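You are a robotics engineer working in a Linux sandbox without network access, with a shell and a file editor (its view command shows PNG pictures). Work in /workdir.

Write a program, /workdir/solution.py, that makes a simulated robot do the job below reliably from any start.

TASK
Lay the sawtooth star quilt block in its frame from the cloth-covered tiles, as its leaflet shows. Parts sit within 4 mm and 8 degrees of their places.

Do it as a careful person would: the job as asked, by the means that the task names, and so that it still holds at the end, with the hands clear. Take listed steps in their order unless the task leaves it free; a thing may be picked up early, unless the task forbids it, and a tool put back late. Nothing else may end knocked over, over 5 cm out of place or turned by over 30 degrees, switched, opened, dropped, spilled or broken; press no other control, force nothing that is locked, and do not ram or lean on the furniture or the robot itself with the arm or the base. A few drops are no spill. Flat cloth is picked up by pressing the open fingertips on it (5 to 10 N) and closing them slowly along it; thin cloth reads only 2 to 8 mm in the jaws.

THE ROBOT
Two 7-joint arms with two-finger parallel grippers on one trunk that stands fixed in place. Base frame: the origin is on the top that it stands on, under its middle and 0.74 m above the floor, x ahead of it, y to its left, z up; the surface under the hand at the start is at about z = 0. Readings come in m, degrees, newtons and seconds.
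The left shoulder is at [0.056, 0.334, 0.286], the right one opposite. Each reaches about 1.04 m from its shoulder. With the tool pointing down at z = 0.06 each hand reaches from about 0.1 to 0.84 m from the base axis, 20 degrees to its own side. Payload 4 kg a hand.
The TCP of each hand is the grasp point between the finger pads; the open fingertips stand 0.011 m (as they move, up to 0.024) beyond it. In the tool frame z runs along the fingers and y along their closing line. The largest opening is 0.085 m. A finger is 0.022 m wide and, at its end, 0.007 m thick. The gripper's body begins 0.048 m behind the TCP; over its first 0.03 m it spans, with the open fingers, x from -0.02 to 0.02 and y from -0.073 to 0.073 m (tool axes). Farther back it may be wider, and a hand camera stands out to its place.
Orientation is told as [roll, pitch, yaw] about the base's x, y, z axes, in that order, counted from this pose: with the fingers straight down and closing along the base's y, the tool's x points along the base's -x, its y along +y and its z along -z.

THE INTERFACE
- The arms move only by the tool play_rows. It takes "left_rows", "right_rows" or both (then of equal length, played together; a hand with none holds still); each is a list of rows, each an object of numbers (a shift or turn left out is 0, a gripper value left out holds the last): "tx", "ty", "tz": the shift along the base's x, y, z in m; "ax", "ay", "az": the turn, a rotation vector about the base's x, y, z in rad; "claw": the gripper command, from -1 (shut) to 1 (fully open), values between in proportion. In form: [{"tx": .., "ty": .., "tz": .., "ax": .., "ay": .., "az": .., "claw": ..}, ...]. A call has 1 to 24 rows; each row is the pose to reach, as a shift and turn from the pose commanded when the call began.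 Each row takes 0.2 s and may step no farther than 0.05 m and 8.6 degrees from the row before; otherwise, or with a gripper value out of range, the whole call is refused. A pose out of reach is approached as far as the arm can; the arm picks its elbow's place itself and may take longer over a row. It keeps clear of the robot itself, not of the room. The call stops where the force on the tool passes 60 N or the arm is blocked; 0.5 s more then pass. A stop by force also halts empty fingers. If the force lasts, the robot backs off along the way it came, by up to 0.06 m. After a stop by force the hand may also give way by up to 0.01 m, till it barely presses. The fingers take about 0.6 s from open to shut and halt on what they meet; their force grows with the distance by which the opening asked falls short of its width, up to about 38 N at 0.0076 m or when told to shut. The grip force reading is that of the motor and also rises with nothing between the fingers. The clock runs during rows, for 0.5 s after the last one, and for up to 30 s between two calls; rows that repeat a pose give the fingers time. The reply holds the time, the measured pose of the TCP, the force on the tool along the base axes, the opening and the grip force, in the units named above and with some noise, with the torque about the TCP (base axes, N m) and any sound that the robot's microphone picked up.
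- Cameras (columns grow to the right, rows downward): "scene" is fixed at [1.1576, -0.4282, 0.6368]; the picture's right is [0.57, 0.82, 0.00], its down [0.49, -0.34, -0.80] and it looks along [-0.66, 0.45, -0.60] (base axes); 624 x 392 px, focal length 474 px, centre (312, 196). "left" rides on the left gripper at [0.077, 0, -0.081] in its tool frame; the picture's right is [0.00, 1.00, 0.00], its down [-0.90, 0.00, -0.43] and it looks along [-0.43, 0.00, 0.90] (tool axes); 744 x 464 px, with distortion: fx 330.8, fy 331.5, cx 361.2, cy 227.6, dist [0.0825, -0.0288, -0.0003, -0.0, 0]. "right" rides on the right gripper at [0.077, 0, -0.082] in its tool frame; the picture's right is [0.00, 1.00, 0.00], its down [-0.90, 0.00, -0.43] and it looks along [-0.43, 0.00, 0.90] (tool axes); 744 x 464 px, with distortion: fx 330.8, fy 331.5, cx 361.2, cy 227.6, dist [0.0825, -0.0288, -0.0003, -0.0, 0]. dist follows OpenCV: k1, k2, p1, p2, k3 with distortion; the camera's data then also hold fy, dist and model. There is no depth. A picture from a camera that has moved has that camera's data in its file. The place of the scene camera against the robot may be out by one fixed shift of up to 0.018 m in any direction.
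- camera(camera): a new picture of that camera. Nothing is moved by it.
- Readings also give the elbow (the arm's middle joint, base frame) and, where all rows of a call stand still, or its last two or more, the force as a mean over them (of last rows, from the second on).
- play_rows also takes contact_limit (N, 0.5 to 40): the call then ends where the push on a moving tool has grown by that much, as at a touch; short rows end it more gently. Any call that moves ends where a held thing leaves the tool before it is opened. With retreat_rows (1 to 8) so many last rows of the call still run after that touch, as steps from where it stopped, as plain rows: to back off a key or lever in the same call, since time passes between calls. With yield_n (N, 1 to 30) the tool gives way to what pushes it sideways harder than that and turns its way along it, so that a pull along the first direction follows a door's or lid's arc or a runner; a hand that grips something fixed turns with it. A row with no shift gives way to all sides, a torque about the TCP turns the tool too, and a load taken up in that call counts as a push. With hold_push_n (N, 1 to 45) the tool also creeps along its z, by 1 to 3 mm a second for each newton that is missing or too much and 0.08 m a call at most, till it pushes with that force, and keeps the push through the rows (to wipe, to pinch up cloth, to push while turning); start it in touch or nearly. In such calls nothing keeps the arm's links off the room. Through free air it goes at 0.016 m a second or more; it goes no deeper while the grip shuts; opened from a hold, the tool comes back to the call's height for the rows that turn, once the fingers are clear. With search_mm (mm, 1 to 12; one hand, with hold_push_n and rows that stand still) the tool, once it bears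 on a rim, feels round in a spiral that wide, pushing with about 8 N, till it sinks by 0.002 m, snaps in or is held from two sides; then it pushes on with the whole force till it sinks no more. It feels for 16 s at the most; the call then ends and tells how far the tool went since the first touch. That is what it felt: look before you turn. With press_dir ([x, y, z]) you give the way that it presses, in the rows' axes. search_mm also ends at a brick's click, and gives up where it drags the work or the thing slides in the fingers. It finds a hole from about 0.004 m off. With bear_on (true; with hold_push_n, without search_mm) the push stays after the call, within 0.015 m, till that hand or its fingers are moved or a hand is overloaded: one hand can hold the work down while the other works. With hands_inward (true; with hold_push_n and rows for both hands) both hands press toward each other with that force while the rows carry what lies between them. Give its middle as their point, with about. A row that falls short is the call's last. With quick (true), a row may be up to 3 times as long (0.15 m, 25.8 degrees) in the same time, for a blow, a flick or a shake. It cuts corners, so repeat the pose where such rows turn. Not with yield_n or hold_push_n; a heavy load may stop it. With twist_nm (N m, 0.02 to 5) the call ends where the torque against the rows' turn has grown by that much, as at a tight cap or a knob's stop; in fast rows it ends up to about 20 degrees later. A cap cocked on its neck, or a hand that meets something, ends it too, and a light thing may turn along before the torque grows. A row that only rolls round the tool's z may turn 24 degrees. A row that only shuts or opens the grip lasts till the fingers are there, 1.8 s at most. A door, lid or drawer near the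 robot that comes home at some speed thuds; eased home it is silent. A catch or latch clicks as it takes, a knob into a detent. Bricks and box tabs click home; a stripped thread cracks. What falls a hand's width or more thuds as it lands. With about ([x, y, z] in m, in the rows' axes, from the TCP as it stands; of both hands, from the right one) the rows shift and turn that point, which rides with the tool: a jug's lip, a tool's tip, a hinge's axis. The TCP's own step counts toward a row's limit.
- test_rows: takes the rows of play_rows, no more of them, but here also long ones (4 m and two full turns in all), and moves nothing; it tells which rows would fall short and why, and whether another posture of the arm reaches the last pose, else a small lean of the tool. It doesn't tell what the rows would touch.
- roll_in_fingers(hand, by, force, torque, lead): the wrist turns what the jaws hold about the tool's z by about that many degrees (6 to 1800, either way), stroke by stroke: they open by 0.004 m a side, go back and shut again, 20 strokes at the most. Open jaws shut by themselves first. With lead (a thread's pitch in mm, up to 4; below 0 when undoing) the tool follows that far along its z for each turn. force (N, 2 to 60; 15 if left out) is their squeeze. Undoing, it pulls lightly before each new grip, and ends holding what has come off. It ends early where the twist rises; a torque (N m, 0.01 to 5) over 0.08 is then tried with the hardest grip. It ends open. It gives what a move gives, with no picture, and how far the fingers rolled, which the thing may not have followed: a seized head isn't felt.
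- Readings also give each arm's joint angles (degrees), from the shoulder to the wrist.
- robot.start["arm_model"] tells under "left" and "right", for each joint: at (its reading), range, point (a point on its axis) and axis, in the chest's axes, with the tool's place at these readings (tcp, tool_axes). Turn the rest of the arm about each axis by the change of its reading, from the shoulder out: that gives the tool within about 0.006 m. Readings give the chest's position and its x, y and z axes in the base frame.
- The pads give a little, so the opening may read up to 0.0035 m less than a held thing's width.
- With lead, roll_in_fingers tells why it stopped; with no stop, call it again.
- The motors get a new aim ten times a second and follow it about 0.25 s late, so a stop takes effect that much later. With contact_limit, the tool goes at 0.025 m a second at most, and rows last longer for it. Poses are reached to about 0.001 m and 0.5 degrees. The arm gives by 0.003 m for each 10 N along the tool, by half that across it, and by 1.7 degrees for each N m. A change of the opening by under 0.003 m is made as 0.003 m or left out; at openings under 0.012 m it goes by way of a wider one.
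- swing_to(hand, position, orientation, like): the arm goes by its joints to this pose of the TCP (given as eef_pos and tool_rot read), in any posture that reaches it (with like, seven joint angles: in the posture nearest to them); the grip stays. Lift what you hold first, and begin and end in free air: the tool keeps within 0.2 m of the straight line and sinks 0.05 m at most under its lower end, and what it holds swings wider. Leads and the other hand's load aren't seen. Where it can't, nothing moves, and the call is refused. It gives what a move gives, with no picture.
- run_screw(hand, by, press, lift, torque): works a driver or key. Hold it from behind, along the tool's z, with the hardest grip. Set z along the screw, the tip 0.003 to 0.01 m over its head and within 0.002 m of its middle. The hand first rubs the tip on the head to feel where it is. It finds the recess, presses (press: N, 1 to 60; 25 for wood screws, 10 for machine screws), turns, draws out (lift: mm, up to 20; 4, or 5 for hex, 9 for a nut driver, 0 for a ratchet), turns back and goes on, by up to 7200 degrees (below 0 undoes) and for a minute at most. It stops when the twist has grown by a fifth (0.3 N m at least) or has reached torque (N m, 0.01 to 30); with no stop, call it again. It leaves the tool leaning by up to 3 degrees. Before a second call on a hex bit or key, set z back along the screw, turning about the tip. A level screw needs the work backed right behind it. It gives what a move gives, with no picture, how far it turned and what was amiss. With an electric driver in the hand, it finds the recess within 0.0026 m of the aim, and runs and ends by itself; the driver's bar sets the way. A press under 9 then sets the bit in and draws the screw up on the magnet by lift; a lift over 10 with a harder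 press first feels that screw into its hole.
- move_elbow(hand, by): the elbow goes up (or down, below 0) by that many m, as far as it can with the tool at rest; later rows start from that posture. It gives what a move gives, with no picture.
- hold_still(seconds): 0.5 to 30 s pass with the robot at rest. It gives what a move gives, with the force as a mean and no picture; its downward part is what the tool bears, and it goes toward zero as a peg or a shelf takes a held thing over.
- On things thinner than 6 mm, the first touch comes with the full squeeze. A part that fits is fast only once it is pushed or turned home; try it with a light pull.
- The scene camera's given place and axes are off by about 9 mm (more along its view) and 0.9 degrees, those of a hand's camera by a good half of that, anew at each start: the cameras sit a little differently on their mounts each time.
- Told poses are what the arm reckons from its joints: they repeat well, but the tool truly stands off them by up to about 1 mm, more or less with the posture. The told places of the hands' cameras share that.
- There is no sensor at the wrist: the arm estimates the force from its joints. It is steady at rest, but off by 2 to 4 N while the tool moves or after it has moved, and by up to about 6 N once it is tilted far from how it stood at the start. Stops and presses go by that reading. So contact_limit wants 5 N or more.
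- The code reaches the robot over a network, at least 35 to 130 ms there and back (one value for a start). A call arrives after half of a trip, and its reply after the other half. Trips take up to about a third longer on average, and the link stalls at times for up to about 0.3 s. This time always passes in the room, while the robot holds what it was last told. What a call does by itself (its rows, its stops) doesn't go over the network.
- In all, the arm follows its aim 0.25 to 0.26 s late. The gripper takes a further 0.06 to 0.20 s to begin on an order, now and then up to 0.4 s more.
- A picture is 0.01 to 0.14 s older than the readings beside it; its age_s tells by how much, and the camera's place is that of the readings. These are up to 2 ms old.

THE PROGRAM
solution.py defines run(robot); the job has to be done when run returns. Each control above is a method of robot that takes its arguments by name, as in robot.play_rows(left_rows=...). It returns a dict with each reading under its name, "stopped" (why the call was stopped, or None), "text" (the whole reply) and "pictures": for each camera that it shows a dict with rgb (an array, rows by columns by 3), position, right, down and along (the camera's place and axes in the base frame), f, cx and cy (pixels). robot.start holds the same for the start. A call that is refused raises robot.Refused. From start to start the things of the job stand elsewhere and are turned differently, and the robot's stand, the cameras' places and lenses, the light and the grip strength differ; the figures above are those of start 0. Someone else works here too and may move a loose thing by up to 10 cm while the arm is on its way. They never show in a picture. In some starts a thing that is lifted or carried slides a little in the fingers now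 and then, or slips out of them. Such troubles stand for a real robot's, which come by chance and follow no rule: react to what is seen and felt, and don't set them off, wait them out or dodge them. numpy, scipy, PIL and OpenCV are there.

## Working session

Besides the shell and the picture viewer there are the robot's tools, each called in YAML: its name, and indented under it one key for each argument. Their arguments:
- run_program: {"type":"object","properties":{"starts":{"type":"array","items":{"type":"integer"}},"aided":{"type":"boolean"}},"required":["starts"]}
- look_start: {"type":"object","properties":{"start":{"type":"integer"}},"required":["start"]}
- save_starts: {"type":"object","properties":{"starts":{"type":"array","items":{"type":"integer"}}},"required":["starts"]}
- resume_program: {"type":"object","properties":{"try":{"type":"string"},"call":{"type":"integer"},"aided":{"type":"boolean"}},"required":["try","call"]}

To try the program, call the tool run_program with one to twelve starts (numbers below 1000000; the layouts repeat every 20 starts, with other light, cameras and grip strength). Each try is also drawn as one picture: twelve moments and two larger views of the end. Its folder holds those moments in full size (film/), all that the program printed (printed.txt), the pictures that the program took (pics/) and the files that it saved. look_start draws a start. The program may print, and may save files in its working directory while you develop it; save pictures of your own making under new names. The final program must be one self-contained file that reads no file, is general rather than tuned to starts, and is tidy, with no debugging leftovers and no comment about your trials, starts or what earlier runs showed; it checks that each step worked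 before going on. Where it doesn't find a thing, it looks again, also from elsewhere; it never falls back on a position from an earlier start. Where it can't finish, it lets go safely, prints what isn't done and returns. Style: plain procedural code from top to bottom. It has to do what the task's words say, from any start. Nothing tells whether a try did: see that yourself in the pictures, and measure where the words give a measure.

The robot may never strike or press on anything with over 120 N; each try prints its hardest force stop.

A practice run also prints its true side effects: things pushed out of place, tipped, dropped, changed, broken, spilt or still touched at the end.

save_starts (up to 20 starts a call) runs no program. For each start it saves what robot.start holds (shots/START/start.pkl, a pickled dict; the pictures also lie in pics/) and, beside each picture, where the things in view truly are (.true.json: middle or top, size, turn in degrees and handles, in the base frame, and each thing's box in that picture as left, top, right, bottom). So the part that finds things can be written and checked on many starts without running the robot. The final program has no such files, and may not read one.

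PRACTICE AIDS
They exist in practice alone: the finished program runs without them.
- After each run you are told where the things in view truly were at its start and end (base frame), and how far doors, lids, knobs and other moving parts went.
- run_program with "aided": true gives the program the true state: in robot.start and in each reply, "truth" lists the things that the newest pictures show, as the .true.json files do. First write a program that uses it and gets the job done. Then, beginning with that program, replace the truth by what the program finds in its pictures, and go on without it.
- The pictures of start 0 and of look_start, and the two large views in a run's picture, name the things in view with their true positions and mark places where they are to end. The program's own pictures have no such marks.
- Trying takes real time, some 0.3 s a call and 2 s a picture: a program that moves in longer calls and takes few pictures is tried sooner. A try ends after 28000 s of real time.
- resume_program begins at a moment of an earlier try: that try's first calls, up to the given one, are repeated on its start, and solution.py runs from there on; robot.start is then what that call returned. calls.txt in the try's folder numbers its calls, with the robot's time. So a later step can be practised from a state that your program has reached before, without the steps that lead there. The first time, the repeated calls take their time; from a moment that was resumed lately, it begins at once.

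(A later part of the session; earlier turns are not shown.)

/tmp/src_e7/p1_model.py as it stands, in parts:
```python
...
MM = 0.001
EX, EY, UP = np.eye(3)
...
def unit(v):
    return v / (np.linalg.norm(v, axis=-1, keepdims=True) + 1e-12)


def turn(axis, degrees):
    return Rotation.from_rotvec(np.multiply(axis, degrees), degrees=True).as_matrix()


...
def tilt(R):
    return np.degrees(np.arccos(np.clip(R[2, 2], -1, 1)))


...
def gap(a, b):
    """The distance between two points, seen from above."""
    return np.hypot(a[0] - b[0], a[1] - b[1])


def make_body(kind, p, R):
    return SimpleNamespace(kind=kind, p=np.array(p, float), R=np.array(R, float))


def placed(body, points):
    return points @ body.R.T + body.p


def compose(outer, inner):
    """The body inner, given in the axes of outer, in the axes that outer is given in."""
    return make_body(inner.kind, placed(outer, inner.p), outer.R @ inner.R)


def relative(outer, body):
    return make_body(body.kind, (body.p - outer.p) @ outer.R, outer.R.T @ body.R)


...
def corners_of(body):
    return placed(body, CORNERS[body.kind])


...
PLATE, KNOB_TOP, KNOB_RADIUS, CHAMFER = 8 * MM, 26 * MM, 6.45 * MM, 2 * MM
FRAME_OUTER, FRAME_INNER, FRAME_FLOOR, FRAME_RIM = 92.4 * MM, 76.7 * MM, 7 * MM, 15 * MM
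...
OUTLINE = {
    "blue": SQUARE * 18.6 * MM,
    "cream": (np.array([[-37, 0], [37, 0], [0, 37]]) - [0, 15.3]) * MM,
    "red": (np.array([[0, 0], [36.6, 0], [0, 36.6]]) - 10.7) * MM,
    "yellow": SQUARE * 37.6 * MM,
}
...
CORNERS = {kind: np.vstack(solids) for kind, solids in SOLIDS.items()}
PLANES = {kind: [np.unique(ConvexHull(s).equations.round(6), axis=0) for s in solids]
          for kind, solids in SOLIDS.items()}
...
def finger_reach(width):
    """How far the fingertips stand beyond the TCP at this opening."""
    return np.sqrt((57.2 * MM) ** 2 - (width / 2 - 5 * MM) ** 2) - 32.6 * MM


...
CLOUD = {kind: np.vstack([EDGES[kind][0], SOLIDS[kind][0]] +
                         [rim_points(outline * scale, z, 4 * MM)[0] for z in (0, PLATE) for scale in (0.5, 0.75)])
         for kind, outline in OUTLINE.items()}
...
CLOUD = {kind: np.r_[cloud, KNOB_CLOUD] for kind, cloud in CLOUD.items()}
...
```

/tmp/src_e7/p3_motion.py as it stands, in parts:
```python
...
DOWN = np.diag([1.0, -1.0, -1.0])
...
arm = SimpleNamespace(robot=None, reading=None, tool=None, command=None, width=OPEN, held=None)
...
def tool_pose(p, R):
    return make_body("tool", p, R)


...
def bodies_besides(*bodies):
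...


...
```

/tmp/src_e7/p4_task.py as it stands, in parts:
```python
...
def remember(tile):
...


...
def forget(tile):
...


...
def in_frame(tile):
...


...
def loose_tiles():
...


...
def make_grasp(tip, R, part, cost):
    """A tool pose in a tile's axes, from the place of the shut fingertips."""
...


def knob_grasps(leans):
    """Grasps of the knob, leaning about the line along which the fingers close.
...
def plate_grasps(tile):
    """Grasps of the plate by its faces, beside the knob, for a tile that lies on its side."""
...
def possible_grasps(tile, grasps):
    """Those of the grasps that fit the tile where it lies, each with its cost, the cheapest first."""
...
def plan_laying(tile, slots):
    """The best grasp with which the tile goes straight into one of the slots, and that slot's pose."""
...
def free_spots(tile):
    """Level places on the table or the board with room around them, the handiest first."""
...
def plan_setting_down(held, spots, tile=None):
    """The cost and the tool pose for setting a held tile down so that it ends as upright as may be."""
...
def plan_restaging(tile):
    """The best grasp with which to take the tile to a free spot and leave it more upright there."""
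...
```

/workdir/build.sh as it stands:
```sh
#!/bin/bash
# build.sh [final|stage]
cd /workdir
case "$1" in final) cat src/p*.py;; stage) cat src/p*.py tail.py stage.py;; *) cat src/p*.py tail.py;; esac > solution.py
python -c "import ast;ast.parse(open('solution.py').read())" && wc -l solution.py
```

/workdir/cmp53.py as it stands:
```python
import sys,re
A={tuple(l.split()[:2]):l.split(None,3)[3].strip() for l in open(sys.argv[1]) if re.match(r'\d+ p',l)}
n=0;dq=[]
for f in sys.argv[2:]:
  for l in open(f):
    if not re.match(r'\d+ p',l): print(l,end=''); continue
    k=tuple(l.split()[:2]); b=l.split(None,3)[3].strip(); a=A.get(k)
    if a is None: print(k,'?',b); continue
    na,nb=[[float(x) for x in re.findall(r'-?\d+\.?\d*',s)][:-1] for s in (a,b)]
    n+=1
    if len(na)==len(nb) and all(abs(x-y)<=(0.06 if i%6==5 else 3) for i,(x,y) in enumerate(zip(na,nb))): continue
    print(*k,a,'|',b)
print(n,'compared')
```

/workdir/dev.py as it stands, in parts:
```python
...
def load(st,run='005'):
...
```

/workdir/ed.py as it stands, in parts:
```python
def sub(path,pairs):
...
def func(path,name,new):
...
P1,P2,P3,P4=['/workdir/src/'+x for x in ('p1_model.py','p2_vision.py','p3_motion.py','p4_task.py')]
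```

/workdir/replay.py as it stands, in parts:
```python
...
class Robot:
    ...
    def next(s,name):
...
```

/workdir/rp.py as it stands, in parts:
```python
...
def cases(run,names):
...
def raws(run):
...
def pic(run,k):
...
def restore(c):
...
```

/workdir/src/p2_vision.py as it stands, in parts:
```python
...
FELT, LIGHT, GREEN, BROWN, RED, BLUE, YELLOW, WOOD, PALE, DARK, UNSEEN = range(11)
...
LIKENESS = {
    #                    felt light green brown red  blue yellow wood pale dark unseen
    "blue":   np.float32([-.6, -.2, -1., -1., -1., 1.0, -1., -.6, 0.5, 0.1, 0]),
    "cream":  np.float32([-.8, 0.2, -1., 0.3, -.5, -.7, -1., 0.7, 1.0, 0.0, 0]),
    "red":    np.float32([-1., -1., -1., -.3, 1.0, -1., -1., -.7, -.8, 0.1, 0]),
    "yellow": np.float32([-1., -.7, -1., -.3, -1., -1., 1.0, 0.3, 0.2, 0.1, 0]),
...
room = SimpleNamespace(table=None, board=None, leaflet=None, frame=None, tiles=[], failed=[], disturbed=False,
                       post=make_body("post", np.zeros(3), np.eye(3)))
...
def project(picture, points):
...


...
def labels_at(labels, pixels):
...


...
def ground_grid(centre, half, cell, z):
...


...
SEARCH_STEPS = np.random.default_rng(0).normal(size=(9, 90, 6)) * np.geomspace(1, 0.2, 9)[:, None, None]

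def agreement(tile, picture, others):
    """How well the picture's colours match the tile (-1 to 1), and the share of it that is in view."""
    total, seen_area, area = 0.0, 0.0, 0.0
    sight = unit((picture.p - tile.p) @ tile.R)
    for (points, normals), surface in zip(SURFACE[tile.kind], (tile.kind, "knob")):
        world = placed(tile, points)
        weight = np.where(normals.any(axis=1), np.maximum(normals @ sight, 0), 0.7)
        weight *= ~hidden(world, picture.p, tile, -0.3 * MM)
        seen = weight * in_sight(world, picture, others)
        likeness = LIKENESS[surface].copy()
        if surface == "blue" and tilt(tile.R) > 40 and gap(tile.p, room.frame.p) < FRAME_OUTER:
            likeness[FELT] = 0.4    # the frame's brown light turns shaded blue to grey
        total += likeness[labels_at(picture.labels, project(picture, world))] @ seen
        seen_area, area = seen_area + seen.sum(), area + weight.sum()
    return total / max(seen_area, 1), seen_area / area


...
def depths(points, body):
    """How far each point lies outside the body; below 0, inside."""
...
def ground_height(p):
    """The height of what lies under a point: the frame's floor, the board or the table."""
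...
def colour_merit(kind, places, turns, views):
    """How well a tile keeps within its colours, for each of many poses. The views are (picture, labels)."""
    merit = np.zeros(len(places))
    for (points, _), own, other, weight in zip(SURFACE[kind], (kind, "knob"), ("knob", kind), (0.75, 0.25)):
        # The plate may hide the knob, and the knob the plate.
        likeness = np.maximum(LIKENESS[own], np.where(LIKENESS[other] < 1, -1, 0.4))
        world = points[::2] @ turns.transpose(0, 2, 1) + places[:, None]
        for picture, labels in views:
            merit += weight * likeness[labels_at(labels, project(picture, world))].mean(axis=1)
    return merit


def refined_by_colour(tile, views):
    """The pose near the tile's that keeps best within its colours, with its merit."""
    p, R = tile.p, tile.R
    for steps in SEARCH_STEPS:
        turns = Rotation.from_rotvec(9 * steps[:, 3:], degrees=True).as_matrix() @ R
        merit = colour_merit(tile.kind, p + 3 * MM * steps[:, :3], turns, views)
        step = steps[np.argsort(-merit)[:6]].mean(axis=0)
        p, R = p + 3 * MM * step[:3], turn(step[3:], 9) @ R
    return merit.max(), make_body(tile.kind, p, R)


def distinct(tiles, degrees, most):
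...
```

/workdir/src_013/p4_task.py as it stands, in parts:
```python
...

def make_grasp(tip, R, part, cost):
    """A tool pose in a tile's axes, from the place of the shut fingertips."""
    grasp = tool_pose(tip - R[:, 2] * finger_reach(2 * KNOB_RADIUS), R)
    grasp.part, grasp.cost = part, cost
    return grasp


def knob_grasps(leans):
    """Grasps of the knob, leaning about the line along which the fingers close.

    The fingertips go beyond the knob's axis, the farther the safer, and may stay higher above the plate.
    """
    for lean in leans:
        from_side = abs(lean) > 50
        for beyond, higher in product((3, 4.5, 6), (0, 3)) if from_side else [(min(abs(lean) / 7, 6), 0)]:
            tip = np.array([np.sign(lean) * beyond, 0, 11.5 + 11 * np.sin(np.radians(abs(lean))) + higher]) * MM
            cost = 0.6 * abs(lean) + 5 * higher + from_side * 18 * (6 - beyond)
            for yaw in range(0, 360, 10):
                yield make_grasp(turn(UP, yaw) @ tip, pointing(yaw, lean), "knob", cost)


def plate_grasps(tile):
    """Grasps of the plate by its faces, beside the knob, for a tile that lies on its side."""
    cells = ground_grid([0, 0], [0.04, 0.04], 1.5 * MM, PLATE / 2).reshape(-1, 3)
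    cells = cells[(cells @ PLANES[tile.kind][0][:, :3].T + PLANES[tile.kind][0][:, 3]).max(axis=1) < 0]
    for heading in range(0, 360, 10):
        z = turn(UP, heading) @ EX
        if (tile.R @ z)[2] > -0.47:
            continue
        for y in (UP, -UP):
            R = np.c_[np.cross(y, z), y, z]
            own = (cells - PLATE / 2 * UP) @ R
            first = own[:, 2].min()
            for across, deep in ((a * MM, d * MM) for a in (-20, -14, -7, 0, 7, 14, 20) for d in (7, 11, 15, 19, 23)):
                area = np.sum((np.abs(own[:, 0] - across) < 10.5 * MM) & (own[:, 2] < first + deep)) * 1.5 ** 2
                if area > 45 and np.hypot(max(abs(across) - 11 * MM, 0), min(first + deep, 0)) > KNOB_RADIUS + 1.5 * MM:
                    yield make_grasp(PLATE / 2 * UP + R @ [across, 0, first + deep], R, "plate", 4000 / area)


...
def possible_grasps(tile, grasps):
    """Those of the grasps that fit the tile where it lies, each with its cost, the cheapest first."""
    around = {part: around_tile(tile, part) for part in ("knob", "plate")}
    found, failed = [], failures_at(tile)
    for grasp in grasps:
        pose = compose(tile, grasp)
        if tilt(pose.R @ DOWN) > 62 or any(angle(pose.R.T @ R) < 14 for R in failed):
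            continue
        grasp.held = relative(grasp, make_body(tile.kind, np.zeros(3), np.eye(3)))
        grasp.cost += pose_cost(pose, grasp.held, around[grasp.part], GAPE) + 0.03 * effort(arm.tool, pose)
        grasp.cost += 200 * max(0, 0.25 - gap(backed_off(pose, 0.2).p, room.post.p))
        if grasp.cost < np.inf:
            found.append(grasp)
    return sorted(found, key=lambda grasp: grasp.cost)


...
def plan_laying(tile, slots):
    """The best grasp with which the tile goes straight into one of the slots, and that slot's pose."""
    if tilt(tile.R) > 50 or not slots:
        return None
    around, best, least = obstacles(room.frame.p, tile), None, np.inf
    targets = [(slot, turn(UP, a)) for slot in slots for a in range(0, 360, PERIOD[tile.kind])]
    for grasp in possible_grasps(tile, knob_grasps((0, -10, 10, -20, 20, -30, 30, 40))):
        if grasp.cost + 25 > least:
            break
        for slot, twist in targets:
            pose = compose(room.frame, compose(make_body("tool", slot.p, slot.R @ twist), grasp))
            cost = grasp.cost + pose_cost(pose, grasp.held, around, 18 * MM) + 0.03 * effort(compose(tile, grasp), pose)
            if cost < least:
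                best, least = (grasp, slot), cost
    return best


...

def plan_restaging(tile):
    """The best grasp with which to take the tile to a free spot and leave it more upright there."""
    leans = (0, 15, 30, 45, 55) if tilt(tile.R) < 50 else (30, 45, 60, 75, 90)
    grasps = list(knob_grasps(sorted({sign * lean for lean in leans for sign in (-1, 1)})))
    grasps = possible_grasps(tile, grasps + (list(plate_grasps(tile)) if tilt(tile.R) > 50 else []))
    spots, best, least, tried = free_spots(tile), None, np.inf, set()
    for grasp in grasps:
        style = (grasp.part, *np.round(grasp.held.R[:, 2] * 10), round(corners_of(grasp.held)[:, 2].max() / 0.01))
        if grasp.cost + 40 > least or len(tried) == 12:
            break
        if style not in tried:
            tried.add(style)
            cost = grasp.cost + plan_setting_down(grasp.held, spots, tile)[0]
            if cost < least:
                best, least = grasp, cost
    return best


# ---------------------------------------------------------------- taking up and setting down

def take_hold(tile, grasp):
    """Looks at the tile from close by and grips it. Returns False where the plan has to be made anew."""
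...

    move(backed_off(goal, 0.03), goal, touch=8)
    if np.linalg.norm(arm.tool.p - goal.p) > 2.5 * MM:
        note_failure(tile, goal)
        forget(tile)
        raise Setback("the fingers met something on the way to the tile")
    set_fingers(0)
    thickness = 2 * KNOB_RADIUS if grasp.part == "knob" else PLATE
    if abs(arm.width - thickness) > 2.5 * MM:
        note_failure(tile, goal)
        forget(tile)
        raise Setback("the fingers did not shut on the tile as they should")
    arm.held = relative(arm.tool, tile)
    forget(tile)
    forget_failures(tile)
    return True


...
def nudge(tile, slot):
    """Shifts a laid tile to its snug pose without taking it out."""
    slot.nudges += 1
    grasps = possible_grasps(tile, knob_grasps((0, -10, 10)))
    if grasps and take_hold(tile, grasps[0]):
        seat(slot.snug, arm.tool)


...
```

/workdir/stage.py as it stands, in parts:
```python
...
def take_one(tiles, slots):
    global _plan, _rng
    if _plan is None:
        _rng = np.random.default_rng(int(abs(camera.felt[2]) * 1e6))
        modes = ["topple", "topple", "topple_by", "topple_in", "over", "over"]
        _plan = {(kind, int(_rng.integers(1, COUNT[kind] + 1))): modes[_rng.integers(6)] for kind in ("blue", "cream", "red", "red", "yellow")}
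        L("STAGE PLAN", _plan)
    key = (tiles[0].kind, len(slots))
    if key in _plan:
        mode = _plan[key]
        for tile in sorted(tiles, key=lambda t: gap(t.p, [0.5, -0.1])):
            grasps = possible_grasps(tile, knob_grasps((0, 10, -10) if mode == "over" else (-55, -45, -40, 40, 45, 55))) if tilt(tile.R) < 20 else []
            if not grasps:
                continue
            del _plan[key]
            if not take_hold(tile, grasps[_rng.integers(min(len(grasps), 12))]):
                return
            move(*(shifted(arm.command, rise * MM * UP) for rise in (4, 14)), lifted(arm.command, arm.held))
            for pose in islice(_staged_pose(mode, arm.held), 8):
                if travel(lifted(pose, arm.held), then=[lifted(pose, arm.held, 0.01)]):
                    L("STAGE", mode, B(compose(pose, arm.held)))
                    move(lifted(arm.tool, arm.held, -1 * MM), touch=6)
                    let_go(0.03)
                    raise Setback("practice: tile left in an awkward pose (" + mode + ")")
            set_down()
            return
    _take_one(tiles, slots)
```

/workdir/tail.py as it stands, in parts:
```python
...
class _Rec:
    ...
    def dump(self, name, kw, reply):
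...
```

View /workdir/v/a.png

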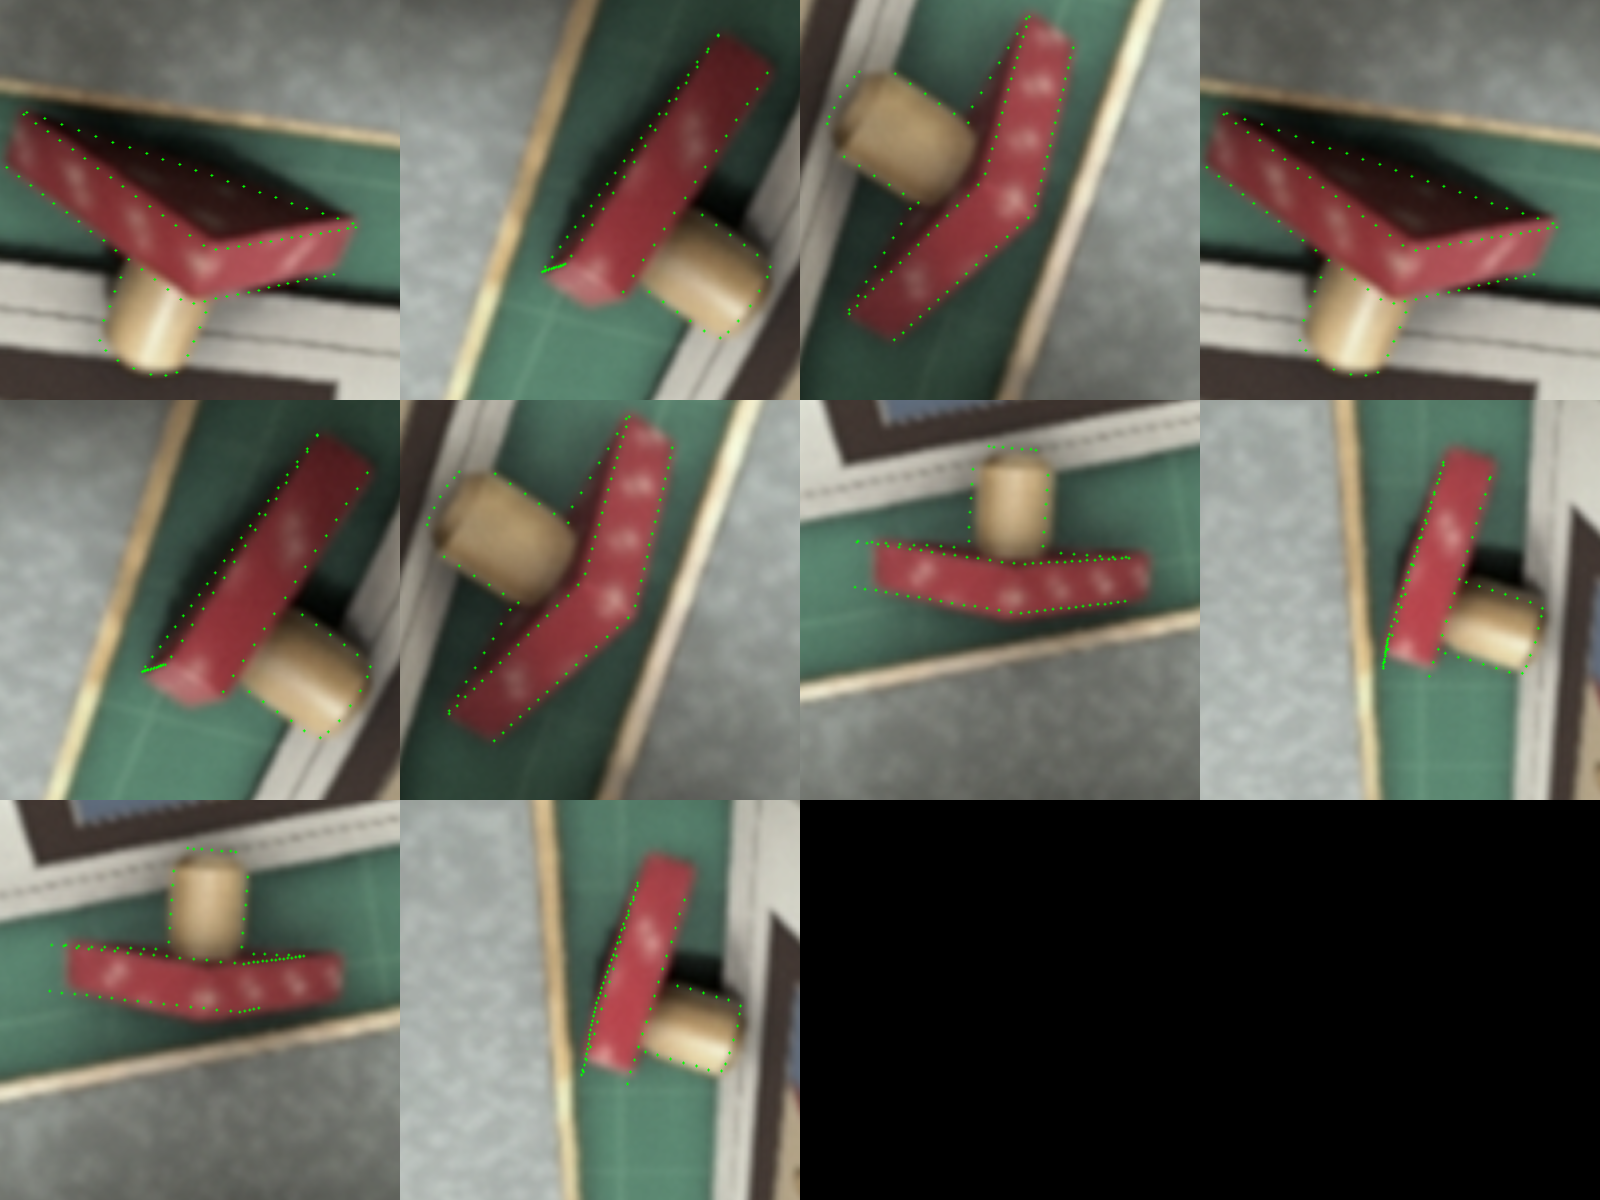

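```bash
cd /workdir && cat > t56.py <<'E'
# share of random resting poses with no grasp
import sys
exec(open('rp.py').read())
run=sys.argv[1]; rng=np.random.default_rng(int(sys.argv[2])); N=int(sys.argv[3])
C=cases(run,['work_on']); raws(run); pic(run,1)
def resting(kind):
    pts=CORNERS[kind]; H=ConvexHull(pts); eq=np.unique(H.equations.round(5),axis=0); out=[]
    for n in eq:
        on=pts[np.abs(pts@n[:3]+n[3])<1e-5]
        if np.sum(on[:,2]<PLATE+1e-6)>=2 and np.ptp(on[on[:,2]<PLATE+1e-6],axis=0)[:2].max()>0.02 and n[2]>-0.5:
            R=turn(unit(np.cross(n[:3],-UP)),np.degrees(np.arccos(-n[2]))); out.append(R)
    return out
REST={k:resting(k) for k in OUTLINE}; print({k:sorted({round(tilt(R)) for R in v}) for k,v in REST.items()})
stat={}; bad=[]
for i in range(N):
    c=C[rng.integers(len(C))]; slots=restore(c)[0]; kind=slots[0].kind; arm.command=arm.tool
    forget(next(t for t in loose_tiles() if t.kind==kind))
    while True:
        R=turn(UP,rng.uniform(0,360))@(REST[kind][rng.integers(len(REST[kind]))] if rng.random()<0.75 else np.eye(3))
        t=make_body(kind,[rng.uniform(0.1,0.92),rng.uniform(-0.16,0.22),0],R)
        t.p[2]-=min(q[2]-ground_height(q) for q in corners_of(t))
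        pts=placed(t,CLOUD[kind])
        if all(depths(pts,b).min()>-0.2*MM for b in bodies_besides()+[room.post]): break
    remember(t); t.quality=1
    ok=(plan_laying(t,slots) or plan_restaging(t)) is not None
    key=(kind,round(tilt(R)/5)*5); s=stat.setdefault(key,[0,0]); s[0]+=1; s[1]+=not ok
    if not ok:
        near=sorted((depths(pts,b).min(),b.kind) for b in bodies_besides(t)+[room.post])[0]
        print(kind,(t.p*1e3).round(),round(tilt(R)),'axis',t.R[:,2].round(1),near[1],round(near[0]*1e3),'in' if in_frame(t) else '',flush=True); bad.append((c,t))
print(sorted(stat.items())); pickle.dump(bad,open(f'v/bad{sys.argv[2]}.pkl','wb'))
E
export OMP_NUM_THREADS=1 OPENBLAS_NUM_THREADS=1; (timeout 560 python t56.py 013_start263 1 300 > v/o56b.txt 2>&1 &); timeout 560 python t56.py 013_start251 2 300; sleep 15; cat v/o56b.txt
```

```text
{'blue': [90, 127], 'cream': [90, 119], 'red': [90, 105], 'yellow': [90, 151]}
blue [825.  98.  27.] 90 axis [0.8 0.6 0. ] cream 13 
red [780. 206.  12.] 105 axis [-0.7 -0.6 -0.3] leaflet 59 
blue [532.   1.  35.] 127 axis [ 0.6  0.6 -0.6] frame 0 in
blue [844. -70.  27.] 90 axis [-1.  -0.1  0. ] cream 1 
red [867. 146.  19.] 90 axis [-0.5  0.9  0. ] red 137 
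red [870. 126.  19.] 90 axis [-0.1  1.   0. ] leaflet 145 
red [845. -43.  19.] 90 axis [1.  0.2 0. ] yellow 128 
cream [864. 161.  23.] 90 axis [0.9 0.3 0. ] cream 0 
blue [917. 122.  28.] 127 axis [ 0.2  0.8 -0.6] cream 10 
cream [905. 115.  23.] 90 axis [-0.9 -0.3  0. ] cream 3 
yellow [885.   9.  33.] 151 axis [-0.5 -0.1 -0.9] leaflet 165 
cream [565. 153.  25.] 119 axis [-0.3  0.8 -0.5] frame 8 
yellow [163.  68.  33.] 151 axis [ 0.2  0.4 -0.9] post 66 
yellow [ 461. -148.   25.] 151 axis [-0.5  0.  -0.9] red 32 
cream [909. 217.  17.] 119 axis [-0.6 -0.7 -0.5] cream 45 
red [730.  85.  20.] 105 axis [ 0.5  0.8 -0.3] yellow 18 
blue [ 702. -115.   28.] 127 axis [ 0.8  0.1 -0.6] cream 78 
red [816.   2.  20.] 105 axis [ 0.9 -0.4 -0.3] yellow 91 
red [757. 205.  12.] 105 axis [ 0.8 -0.6 -0.3] leaflet 40 
red [853. 140.  19.] 90 axis [-0.8 -0.7  0. ] leaflet 131 
yellow [209.  37.  33.] 151 axis [ 0.4  0.3 -0.9] post 107 
red [868.  47.  20.] 105 axis [ 0.8  0.5 -0.3] yellow 147 
red [797. 177.  20.] 105 axis [-0.7  0.6 -0.3] leaflet 76 
cream [677. 101.   8.] 0 axis [0. 0. 1.] yellow 0 
blue [814. -18.  28.] 127 axis [ 0.5  0.6 -0.6] cream 10 
yellow [786. 214.  25.] 151 axis [-0.2 -0.4 -0.9] leaflet 38 
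red [887. -18.  20.] 105 axis [-0.1  1.  -0.3] yellow 148 
[(('blue', 0), [22, 0]), (('blue', 90), [31, 2]), (('blue', 125), [27, 4]), (('cream', 0), [28, 1]), (('cream', 90), [21, 2]), (('cream', 120), [25, 2]), (('red', 0), [41, 0]), (('red', 90), [38, 4]), (('red', 105), [43, 7]), (('yellow', 0), [3, 0]), (('yellow', 90), [12, 0]), (('yellow', 150), [9, 5])]
{'blue': [90, 127], 'cream': [90, 119], 'red': [90, 105], 'yellow': [90, 151]}
blue [904. 205.  20.] 127 axis [-0.2  0.8 -0.6] cream 10 
blue [533.  15.  35.] 127 axis [ 0.4  0.7 -0.6] frame 0 in
blue [190. -83.  28.] 127 axis [-0.6 -0.5 -0.6] red 3 
red [891.  -7.  19.] 90 axis [ 0.8 -0.6  0. ] yellow 128 
yellow [817.  -1.  33.] 151 axis [ 0.4 -0.3 -0.9] red 105 
red [892. 103.  19.] 90 axis [-0.5 -0.9  0. ] yellow 64 
yellow [913. 116.  33.] 151 axis [ 0.5  0.1 -0.9] leaflet 92 
cream [891. 130.  23.] 90 axis [1.  0.1 0. ] yellow 71 
cream [ 157. -126.   17.] 119 axis [-0.8  0.3 -0.5] red 21 
yellow [695.  24.  33.] 151 axis [ 0.2  0.4 -0.9] frame 14 
red [768. -77.  19.] 90 axis [1.  0.2 0. ] red 63 
red [831. 212.  11.] 90 axis [0.1 1.  0. ] leaflet 24 
red [915. 203.  11.] 90 axis [-0.9 -0.4  0. ] leaflet 108 
blue [814. 170.  28.] 127 axis [ 0.7 -0.4 -0.6] cream 4 
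cream [815. -57.  23.] 90 axis [0.8 0.6 0. ] yellow 72 
yellow [919. 202.   8.] 0 axis [0. 0. 1.] leaflet 99 
blue [908. 184.  19.] 90 axis [-0.  1.  0.] cream 4 
red [891. 126.  20.] 105 axis [ 1.  -0.1 -0.3] yellow 74 
red [559. 146.  20.] 105 axis [ 0.3  0.9 -0.3] frame 9 
red [905.  50.  19.] 90 axis [ 1. -0.  0.] yellow 114 
cream [823. 106.  25.] 119 axis [ 0.9 -0.1 -0.5] cream 5 
blue [539.  15.  35.] 127 axis [ 0.7  0.4 -0.6] frame 0 in
red [831.  52.  20.] 105 axis [-0.   1.  -0.3] yellow 30 
```

```bash
cd /workdir && cat > e9.py <<'E'
exec(open('ed.py').read())
sub(P2,[('''        likeness = LIKENESS[surface].copy()
        if surface == "blue" and tilt(tile.R) > 40 and gap(tile.p, room.frame.p) < FRAME_OUTER:
            likeness[FELT] = 0.4    # the frame's brown light turns shaded blue to grey
        total += likeness[labels_at(picture.labels, project(picture, world))] @ seen
''','''        total += likeness_at(surface, tile.p, tile.R)[labels_at(picture.labels, project(picture, world))] @ seen
'''),
('''def agreement(tile, picture, others):''','''def likeness_at(surface, p, R):
    """The likeness of the colours to a tile's surface in this pose: the frame's brown light turns shaded blue grey."""
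    likeness = LIKENESS[surface].copy()
    if surface == "blue" and tilt(R) > 40 and gap(p, room.frame.p) < FRAME_OUTER:
        likeness[FELT] = 0.4
    return likeness


def agreement(tile, picture, others):'''),
('''np.maximum(LIKENESS[own], np.where(LIKENESS[other] < 1, -1, 0.4))''','''np.maximum(likeness_at(own, places[0], turns[0]), np.where(LIKENESS[other] < 1, -1, 0.4))'''),
])
func(P2,'refined_by_colour','''def refined_by_colour(tile, views):
    """The pose near the tile's that keeps best within its colours and above the ground, with its merit."""
    p, R, ground = tile.p, tile.R, min(map(ground_height, corners_of(tile)[:4]))
    for steps in SEARCH_STEPS:
        places, turns = p + 3 * MM * steps[:, :3], turn(steps[:, 3:], 9) @ R
        height = (turns[:, 2] @ CORNERS[tile.kind].T).min(axis=1) + places[:, 2] - ground
        merit = colour_merit(tile.kind, places, turns, views) - np.maximum(4 * height, -60 * height)
        step = steps[np.argsort(-merit)[:6]].mean(axis=0)
        p, R = p + 3 * MM * step[:3], turn(step[3:], 9) @ R
    return merit.max(), make_body(tile.kind, p, R)
''')
func(P4,'make_grasp','''def make_grasp(kind, tip, R, part, cost):
    """A tool pose in a tile's axes, from the place of the shut fingertips."""
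    grasp = tool_pose(tip - R[:, 2] * finger_reach(2 * KNOB_RADIUS), R)
    grasp.part, grasp.cost, grasp.skew = part, cost, 0
    grasp.held = relative(grasp, make_body(kind, np.zeros(3), np.eye(3)))
    return grasp
''')
func(P4,'plate_grasps','''def plate_grasps(tile, skew):
    """Grasps of the plate by its faces, beside the knob, for a tile that lies on its side.

    With a skew the fingers meet the plate at that angle, and it swings square to them as they shut.
    """
    cells = ground_grid([0, 0], [0.04, 0.04], 1.5 * MM, PLATE / 2).reshape(-1, 3)
    cells = cells[(cells @ PLANES[tile.kind][0][:, :3].T + PLANES[tile.kind][0][:, 3]).max(axis=1) < 0]
    for heading, y in product(range(0, 360, 10), (UP, -UP)):
        z = turn(UP, heading) @ EX
        R = np.c_[np.cross(y, z), y, z]
        skewed = R @ turn(EX, skew)
        if (tile.R @ skewed)[2, 2] > -0.47:
            continue
        own = (cells - PLATE / 2 * UP) @ R
        first = own[:, 2].min()
        for across, deep in product(np.array([-20, -14, -7, 0, 7, 14, 20]) * MM, np.arange(7, 24, 4) * MM):
            area = np.sum((np.abs(own[:, 0] - across) < 10.5 * MM) & (own[:, 2] < first + deep)) * 1.5 ** 2
            to_knob = np.hypot(max(abs(across) - 11 * MM, 0), min(first + deep, 0)) - KNOB_RADIUS
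            if area > 45 and to_knob > 1.5 * MM and deep * abs(skew) < 0.4:
                pinch = PLATE / 2 * UP + R @ [across, 0, first + deep / 2]
                grasp = make_grasp(tile.kind, pinch + skewed[:, 2] * deep / 2, skewed, "plate", 4000 / area)
                grasp.held, grasp.skew = make_grasp(tile.kind, pinch + z * deep / 2, R, "plate", 0).held, abs(skew)
                yield grasp
''')
func(P4,'plan_restaging','''def plan_restaging(tile):
    """The best grasp with which to take the tile to a free spot and leave it more upright there."""
    toppled, spots, best, least = tilt(tile.R) > 50, free_spots(tile), None, np.inf
    leans = (30, 45, 60, 75, 90) if toppled else (0, 15, 30, 45, 55)
    for skew in (0, 18, 35) if toppled else (0,):
        grasps = [] if skew else list(knob_grasps(tile, sorted({*leans, *np.negative(leans)})))
        grasps += [grasp for side in {-skew, skew} if toppled for grasp in plate_grasps(tile, side)]
        tried = set()
        for grasp in possible_grasps(tile, grasps):
            if grasp.cost + 40 > least or len(tried) == 12:
                break
            style = (grasp.part, *np.round(grasp.held.R[:, 2] * 10), round(corners_of(grasp.held)[:, 2].max() / 0.01))
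            if style not in tried:
                tried.add(style)
                cost = grasp.cost + plan_setting_down(grasp.held, spots, tile)[0]
                if cost < least:
                    best, least = grasp, cost
        if best is not None:
            break
    return best
''')
sub(P4,[('def knob_grasps(leans):','def knob_grasps(tile, leans):'),
('yield make_grasp(turn(UP, yaw) @ tip,','yield make_grasp(tile.kind, turn(UP, yaw) @ tip,'),
('''        grasp.held = relative(grasp, make_body(tile.kind, np.zeros(3), np.eye(3)))
        grasp.cost +=''','''        grasp.cost +='''),
('knob_grasps((0, -10, 10, -20','knob_grasps(tile, (0, -10, 10, -20'),
('knob_grasps((0, -10, 10))','knob_grasps(tile, (0, -10, 10))'),
('''    if abs(arm.width - thickness) > 2.5 * MM:''','''    if not -2.5 * MM < arm.width - thickness < (2.5 + grasp.skew / 5) * MM:'''),
('''    arm.held = relative(arm.tool, tile)
''','''    arm.held = relative(arm.tool, compose(goal, grasp.held))
''')])
sub('stage.py',[('knob_grasps((0, 10','knob_grasps(tile, (0, 10')])
E
python e9.py && ./build.sh stage && cat > t57.py <<'E'
import sys
exec(open('rp.py').read())
run=sys.argv[1]; pic(run,1) if restore(cases(run,['work_on'])[0]) else 0
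for c,t in pickle.load(open(f'v/bad{sys.argv[2]}.pkl','rb')):
    slots=restore(c)[0]; arm.command=arm.tool
    forget(next(x for x in loose_tiles() if x.kind==t.kind)); remember(t); t0=time.process_time()
    g=plan_restaging(t)
    print(t.kind,(t.p*1e3).round(),round(tilt(t.R)),'axis',t.R[:,2].round(1),None if g is None else (g.part,g.skew,round(tilt(compose(t,g).R@DOWN))),round(time.process_time()-t0,1),flush=True)
E
cat v/o56b.txt | tail -3; export OMP_NUM_THREADS=1 OPENBLAS_NUM_THREADS=1; (timeout 560 python t57.py 013_start263 1 > v/o57b.txt 2>&1 &); timeout 560 python t57.py 013_start251 2; sleep 5; cat v/o57b.txt
```

```text
2018 solution.py
cream [898.  95.  23.] 90 axis [0.9 0.4 0. ] yellow 88 
cream [551. 176.  25.] 119 axis [-0.   0.9 -0.5] leaflet 11 
[(('blue', 0), [12, 0]), (('blue', 90), [20, 1]), (('blue', 125), [22, 5]), (('cream', 0), [22, 0]), (('cream', 90), [31, 3]), (('cream', 120), [30, 3]), (('red', 0), [48, 0]), (('red', 90), [50, 7]), (('red', 105), [54, 3]), (('yellow', 0), [5, 1]), (('yellow', 90), [3, 0]), (('yellow', 150), [3, 3])]
blue [825.  98.  27.] 90 axis [0.8 0.6 0. ] ('plate', 35, 51) 1.6
red [780. 206.  12.] 105 axis [-0.7 -0.6 -0.3] ('plate', 18, 33) 1.6
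blue [532.   1.  35.] 127 axis [ 0.6  0.6 -0.6] ('plate', 18, 40) 1.9
blue [844. -70.  27.] 90 axis [-1.  -0.1  0. ] ('plate', 18, 43) 2.1
red [867. 146.  19.] 90 axis [-0.5  0.9  0. ] ('plate', 18, 52) 1.0
red [870. 126.  19.] 90 axis [-0.1  1.   0. ] None 0.2
red [845. -43.  19.] 90 axis [1.  0.2 0. ] None 0.2
cream [864. 161.  23.] 90 axis [0.9 0.3 0. ] None 0.3
blue [917. 122.  28.] 127 axis [ 0.2  0.8 -0.6] ('plate', 35, 55) 0.5
cream [905. 115.  23.] 90 axis [-0.9 -0.3  0. ] None 0.3
yellow [885.   9.  33.] 151 axis [-0.5 -0.1 -0.9] ('plate', 18, 52) 0.4
cream [565. 153.  25.] 119 axis [-0.3  0.8 -0.5] ('plate', 18, 18) 2.2
yellow [163.  68.  33.] 151 axis [ 0.2  0.4 -0.9] ('plate', 18, 56) 0.5
yellow [ 461. -148.   25.] 151 axis [-0.5  0.  -0.9] ('plate', 18, 46) 0.8
cream [909. 217.  17.] 119 axis [-0.6 -0.7 -0.5] None 0.3
red [730.  85.  20.] 105 axis [ 0.5  0.8 -0.3] ('plate', 18, 57) 0.8
blue [ 702. -115.   28.] 127 axis [ 0.8  0.1 -0.6] ('plate', 18, 56) 0.4
red [816.   2.  20.] 105 axis [ 0.9 -0.4 -0.3] None 0.2
red [757. 205.  12.] 105 axis [ 0.8 -0.6 -0.3] None 0.3
red [853. 140.  19.] 90 axis [-0.8 -0.7  0. ] ('plate', 35, 40) 0.7
yellow [209.  37.  33.] 151 axis [ 0.4  0.3 -0.9] ('plate', 18, 48) 0.5
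red [868.  47.  20.] 105 axis [ 0.8  0.5 -0.3] None 0.2
red [797. 177.  20.] 105 axis [-0.7  0.6 -0.3] None 0.3
cream [677. 101.   8.] 0 axis [0. 0. 1.] None 0.4
blue [814. -18.  28.] 127 axis [ 0.5  0.6 -0.6] ('plate', 35, 40) 1.0
yellow [786. 214.  25.] 151 axis [-0.2 -0.4 -0.9] ('plate', 18, 43) 0.3
red [887. -18.  20.] 105 axis [-0.1  1.  -0.3] None 0.2
blue [904. 205.  20.] 127 axis [-0.2  0.8 -0.6] None 0.3
blue [533.  15.  35.] 127 axis [ 0.4  0.7 -0.6] ('plate', 18, 40) 2.0
blue [190. -83.  28.] 127 axis [-0.6 -0.5 -0.6] ('plate', 18, 56) 1.0
red [891.  -7.  19.] 90 axis [ 0.8 -0.6  0. ] None 0.2
yellow [817.  -1.  33.] 151 axis [ 0.4 -0.3 -0.9] ('plate', 18, 60) 0.3
red [892. 103.  19.] 90 axis [-0.5 -0.9  0. ] None 0.3
yellow [913. 116.  33.] 151 axis [ 0.5  0.1 -0.9] None 0.2
cream [891. 130.  23.] 90 axis [1.  0.1 0. ] ('plate', 35, 51) 0.4
cream [ 157. -126.   17.] 119 axis [-0.8  0.3 -0.5] ('plate', 18, 42) 1.6
yellow [695.  24.  33.] 151 axis [ 0.2  0.4 -0.9] ('plate', 35, 46) 0.6
red [768. -77.  19.] 90 axis [1.  0.2 0. ] ('plate', 18, 21) 2.2
red [831. 212.  11.] 90 axis [0.1 1.  0. ] None 0.2
red [915. 203.  11.] 90 axis [-0.9 -0.4  0. ] None 0.2
blue [814. 170.  28.] 127 axis [ 0.7 -0.4 -0.6] ('plate', 18, 48) 0.9
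cream [815. -57.  23.] 90 axis [0.8 0.6 0. ] ('plate', 18, 39) 0.9
yellow [919. 202.   8.] 0 axis [0. 0. 1.] None 0.1
blue [908. 184.  19.] 90 axis [-0.  1.  0.] ('plate', 18, 52) 0.6
red [891. 126.  20.] 105 axis [ 1.  -0.1 -0.3] None 0.3
red [559. 146.  20.] 105 axis [ 0.3  0.9 -0.3] ('plate', 18, 10) 2.0
red [905.  50.  19.] 90 axis [ 1. -0.  0.] None 0.2
cream [823. 106.  25.] 119 axis [ 0.9 -0.1 -0.5] ('plate', 35, 42) 0.3
blue [539.  15.  35.] 127 axis [ 0.7  0.4 -0.6] ('plate', 18, 40) 2.0
red [831.  52.  20.] 105 axis [-0.   1.  -0.3] None 0.3
red [852. 216.  11.] 90 axis [-0.5  0.9  0. ] None 0.2
cream [898.  95.  23.] 90 axis [0.9 0.4 0. ] None 0.3
cream [551. 176.  25.] 119 axis [-0.   0.9 -0.5] ('plate', 35, 14) 1.6
```

```bash
cd /workdir
export OMP_NUM_THREADS=1 OPENBLAS_NUM_THREADS=1
(timeout 560 python t53.py src 014_start265 014_start266 014_start268 014_start269 014_start271 014_start274 014_start276 013_start240 013_start258 013_start261 013_start252 013_start250 013_start247 > v/b53.txt 2>&1 ; timeout 300 python t44.py 010_start101 011_start202 011_start210 013_start240 013_start252 013_start258 013_start242 > v/o44.txt 2>&1 ) & timeout 560 python t53.py src 014_start275 014_start273 014_start277 014_start279 014_start264  > v/a53.txt 2>&1; wait; python cmp53.py v/e7_53.txt v/a53.txt v/b53.txt; cat v/o44.txt
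```

```text
275 p131/3 red(628,187,11 t71 top37 q0.50) 8s | red(628,186,11 t73 top28 q0.55) 7s
273 p41/2 cream(488,-36,33 t39 top62 q0.93) 2s | cream(489,-36,32 t33 top59 q0.72) 1s
273 p115/2 yellow(418,-11,54 t88 top100 q0.65) 6s | yellow(420,-3,54 t92 top101 q0.69) 5s
273 p118/3 yellow(419,-11,54 t88 top100 q0.59) 8s | yellow(420,-3,54 t92 top100 q0.74) 3s
277 p35/2 blue(511,39,40 t84 top60 q0.63) 2s | blue(512,39,34 t90 top52 q0.74) 1s
277 p43/2 blue(512,39,34 t90 top53 q0.70) 1s | blue(515,37,35 t100 top54 q0.66) 2s
277 p46/3 blue(513,38,34 t93 top53 q0.73) 3s | blue(515,37,35 t103 top53 q0.56) 4s
264 p60/2 7s | cream(685,-85,8 t0 top34 q0.89) 1s
265 p94/2 red(447,-45,19 t91 top45 q0.82) 3s | red(445,-47,27 t94 top55 q0.73) 3s
266 p108/2 yellow(631,-183,38 t90 top75 q0.78) 2s | yellow(637,-188,38 t90 top76 q0.77) 3s
268 p65/2 red(588,67,25 t70 top52 q0.79) 3s | red(589,67,25 t66 top52 q0.76) 2s
268 p102/2 yellow(739,-123,42 t90 top80 q0.68) 4s | yellow(739,-123,38 t90 top75 q0.71) 3s
276 p98/2 red(678,93,27 t90 top53 q0.80) 3s | red(677,93,27 t90 top53 q0.88) 3s
240 p39/2 cream(765,79,13 t20 top39 q0.91) 1s | cream(765,79,13 t21 top39 q0.75) 0s
144 compared
start101 board 0.81 leaflet 0.85 [0.541 0.209] 0.0 n 17 17 maxd 0.0 q [0.79 0.82 0.83] [0.78 0.82 0.83] 7
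start202 board 0.79 leaflet 0.90 [0.54  0.208] 0.0 n 17 17 maxd 0.0 q [0.66 0.75 0.75] [0.67 0.75 0.76] 44
start210 board 0.78 leaflet 0.88 [0.551 0.211] -0.3 n 17 17 maxd 0.0 q [0.68 0.7  0.71] [0.68 0.7  0.71] 18
start240 board 0.82 leaflet 0.86 [0.54  0.208] -0.0 n 16 17 maxd 0.2 q [0.83 0.84 0.85] [0.62 0.83 0.84] 18
start252 board 0.77 leaflet 0.85 [0.54  0.208] 0.0 n 17 17 maxd 0.0 q [0.8  0.81 0.85] [0.8  0.81 0.84] 10
start258 board 0.78 leaflet 0.86 [0.531 0.208] 0.6 n 17 17 maxd 0.2 q [0.74 0.76 0.78] [0.74 0.76 0.78] 11
start242 board 0.78 leaflet 0.86 [0.54  0.209] 0.2 n 17 17 maxd 0.1 q [0.66 0.66 0.72] [0.66 0.72 0.79] 61
```

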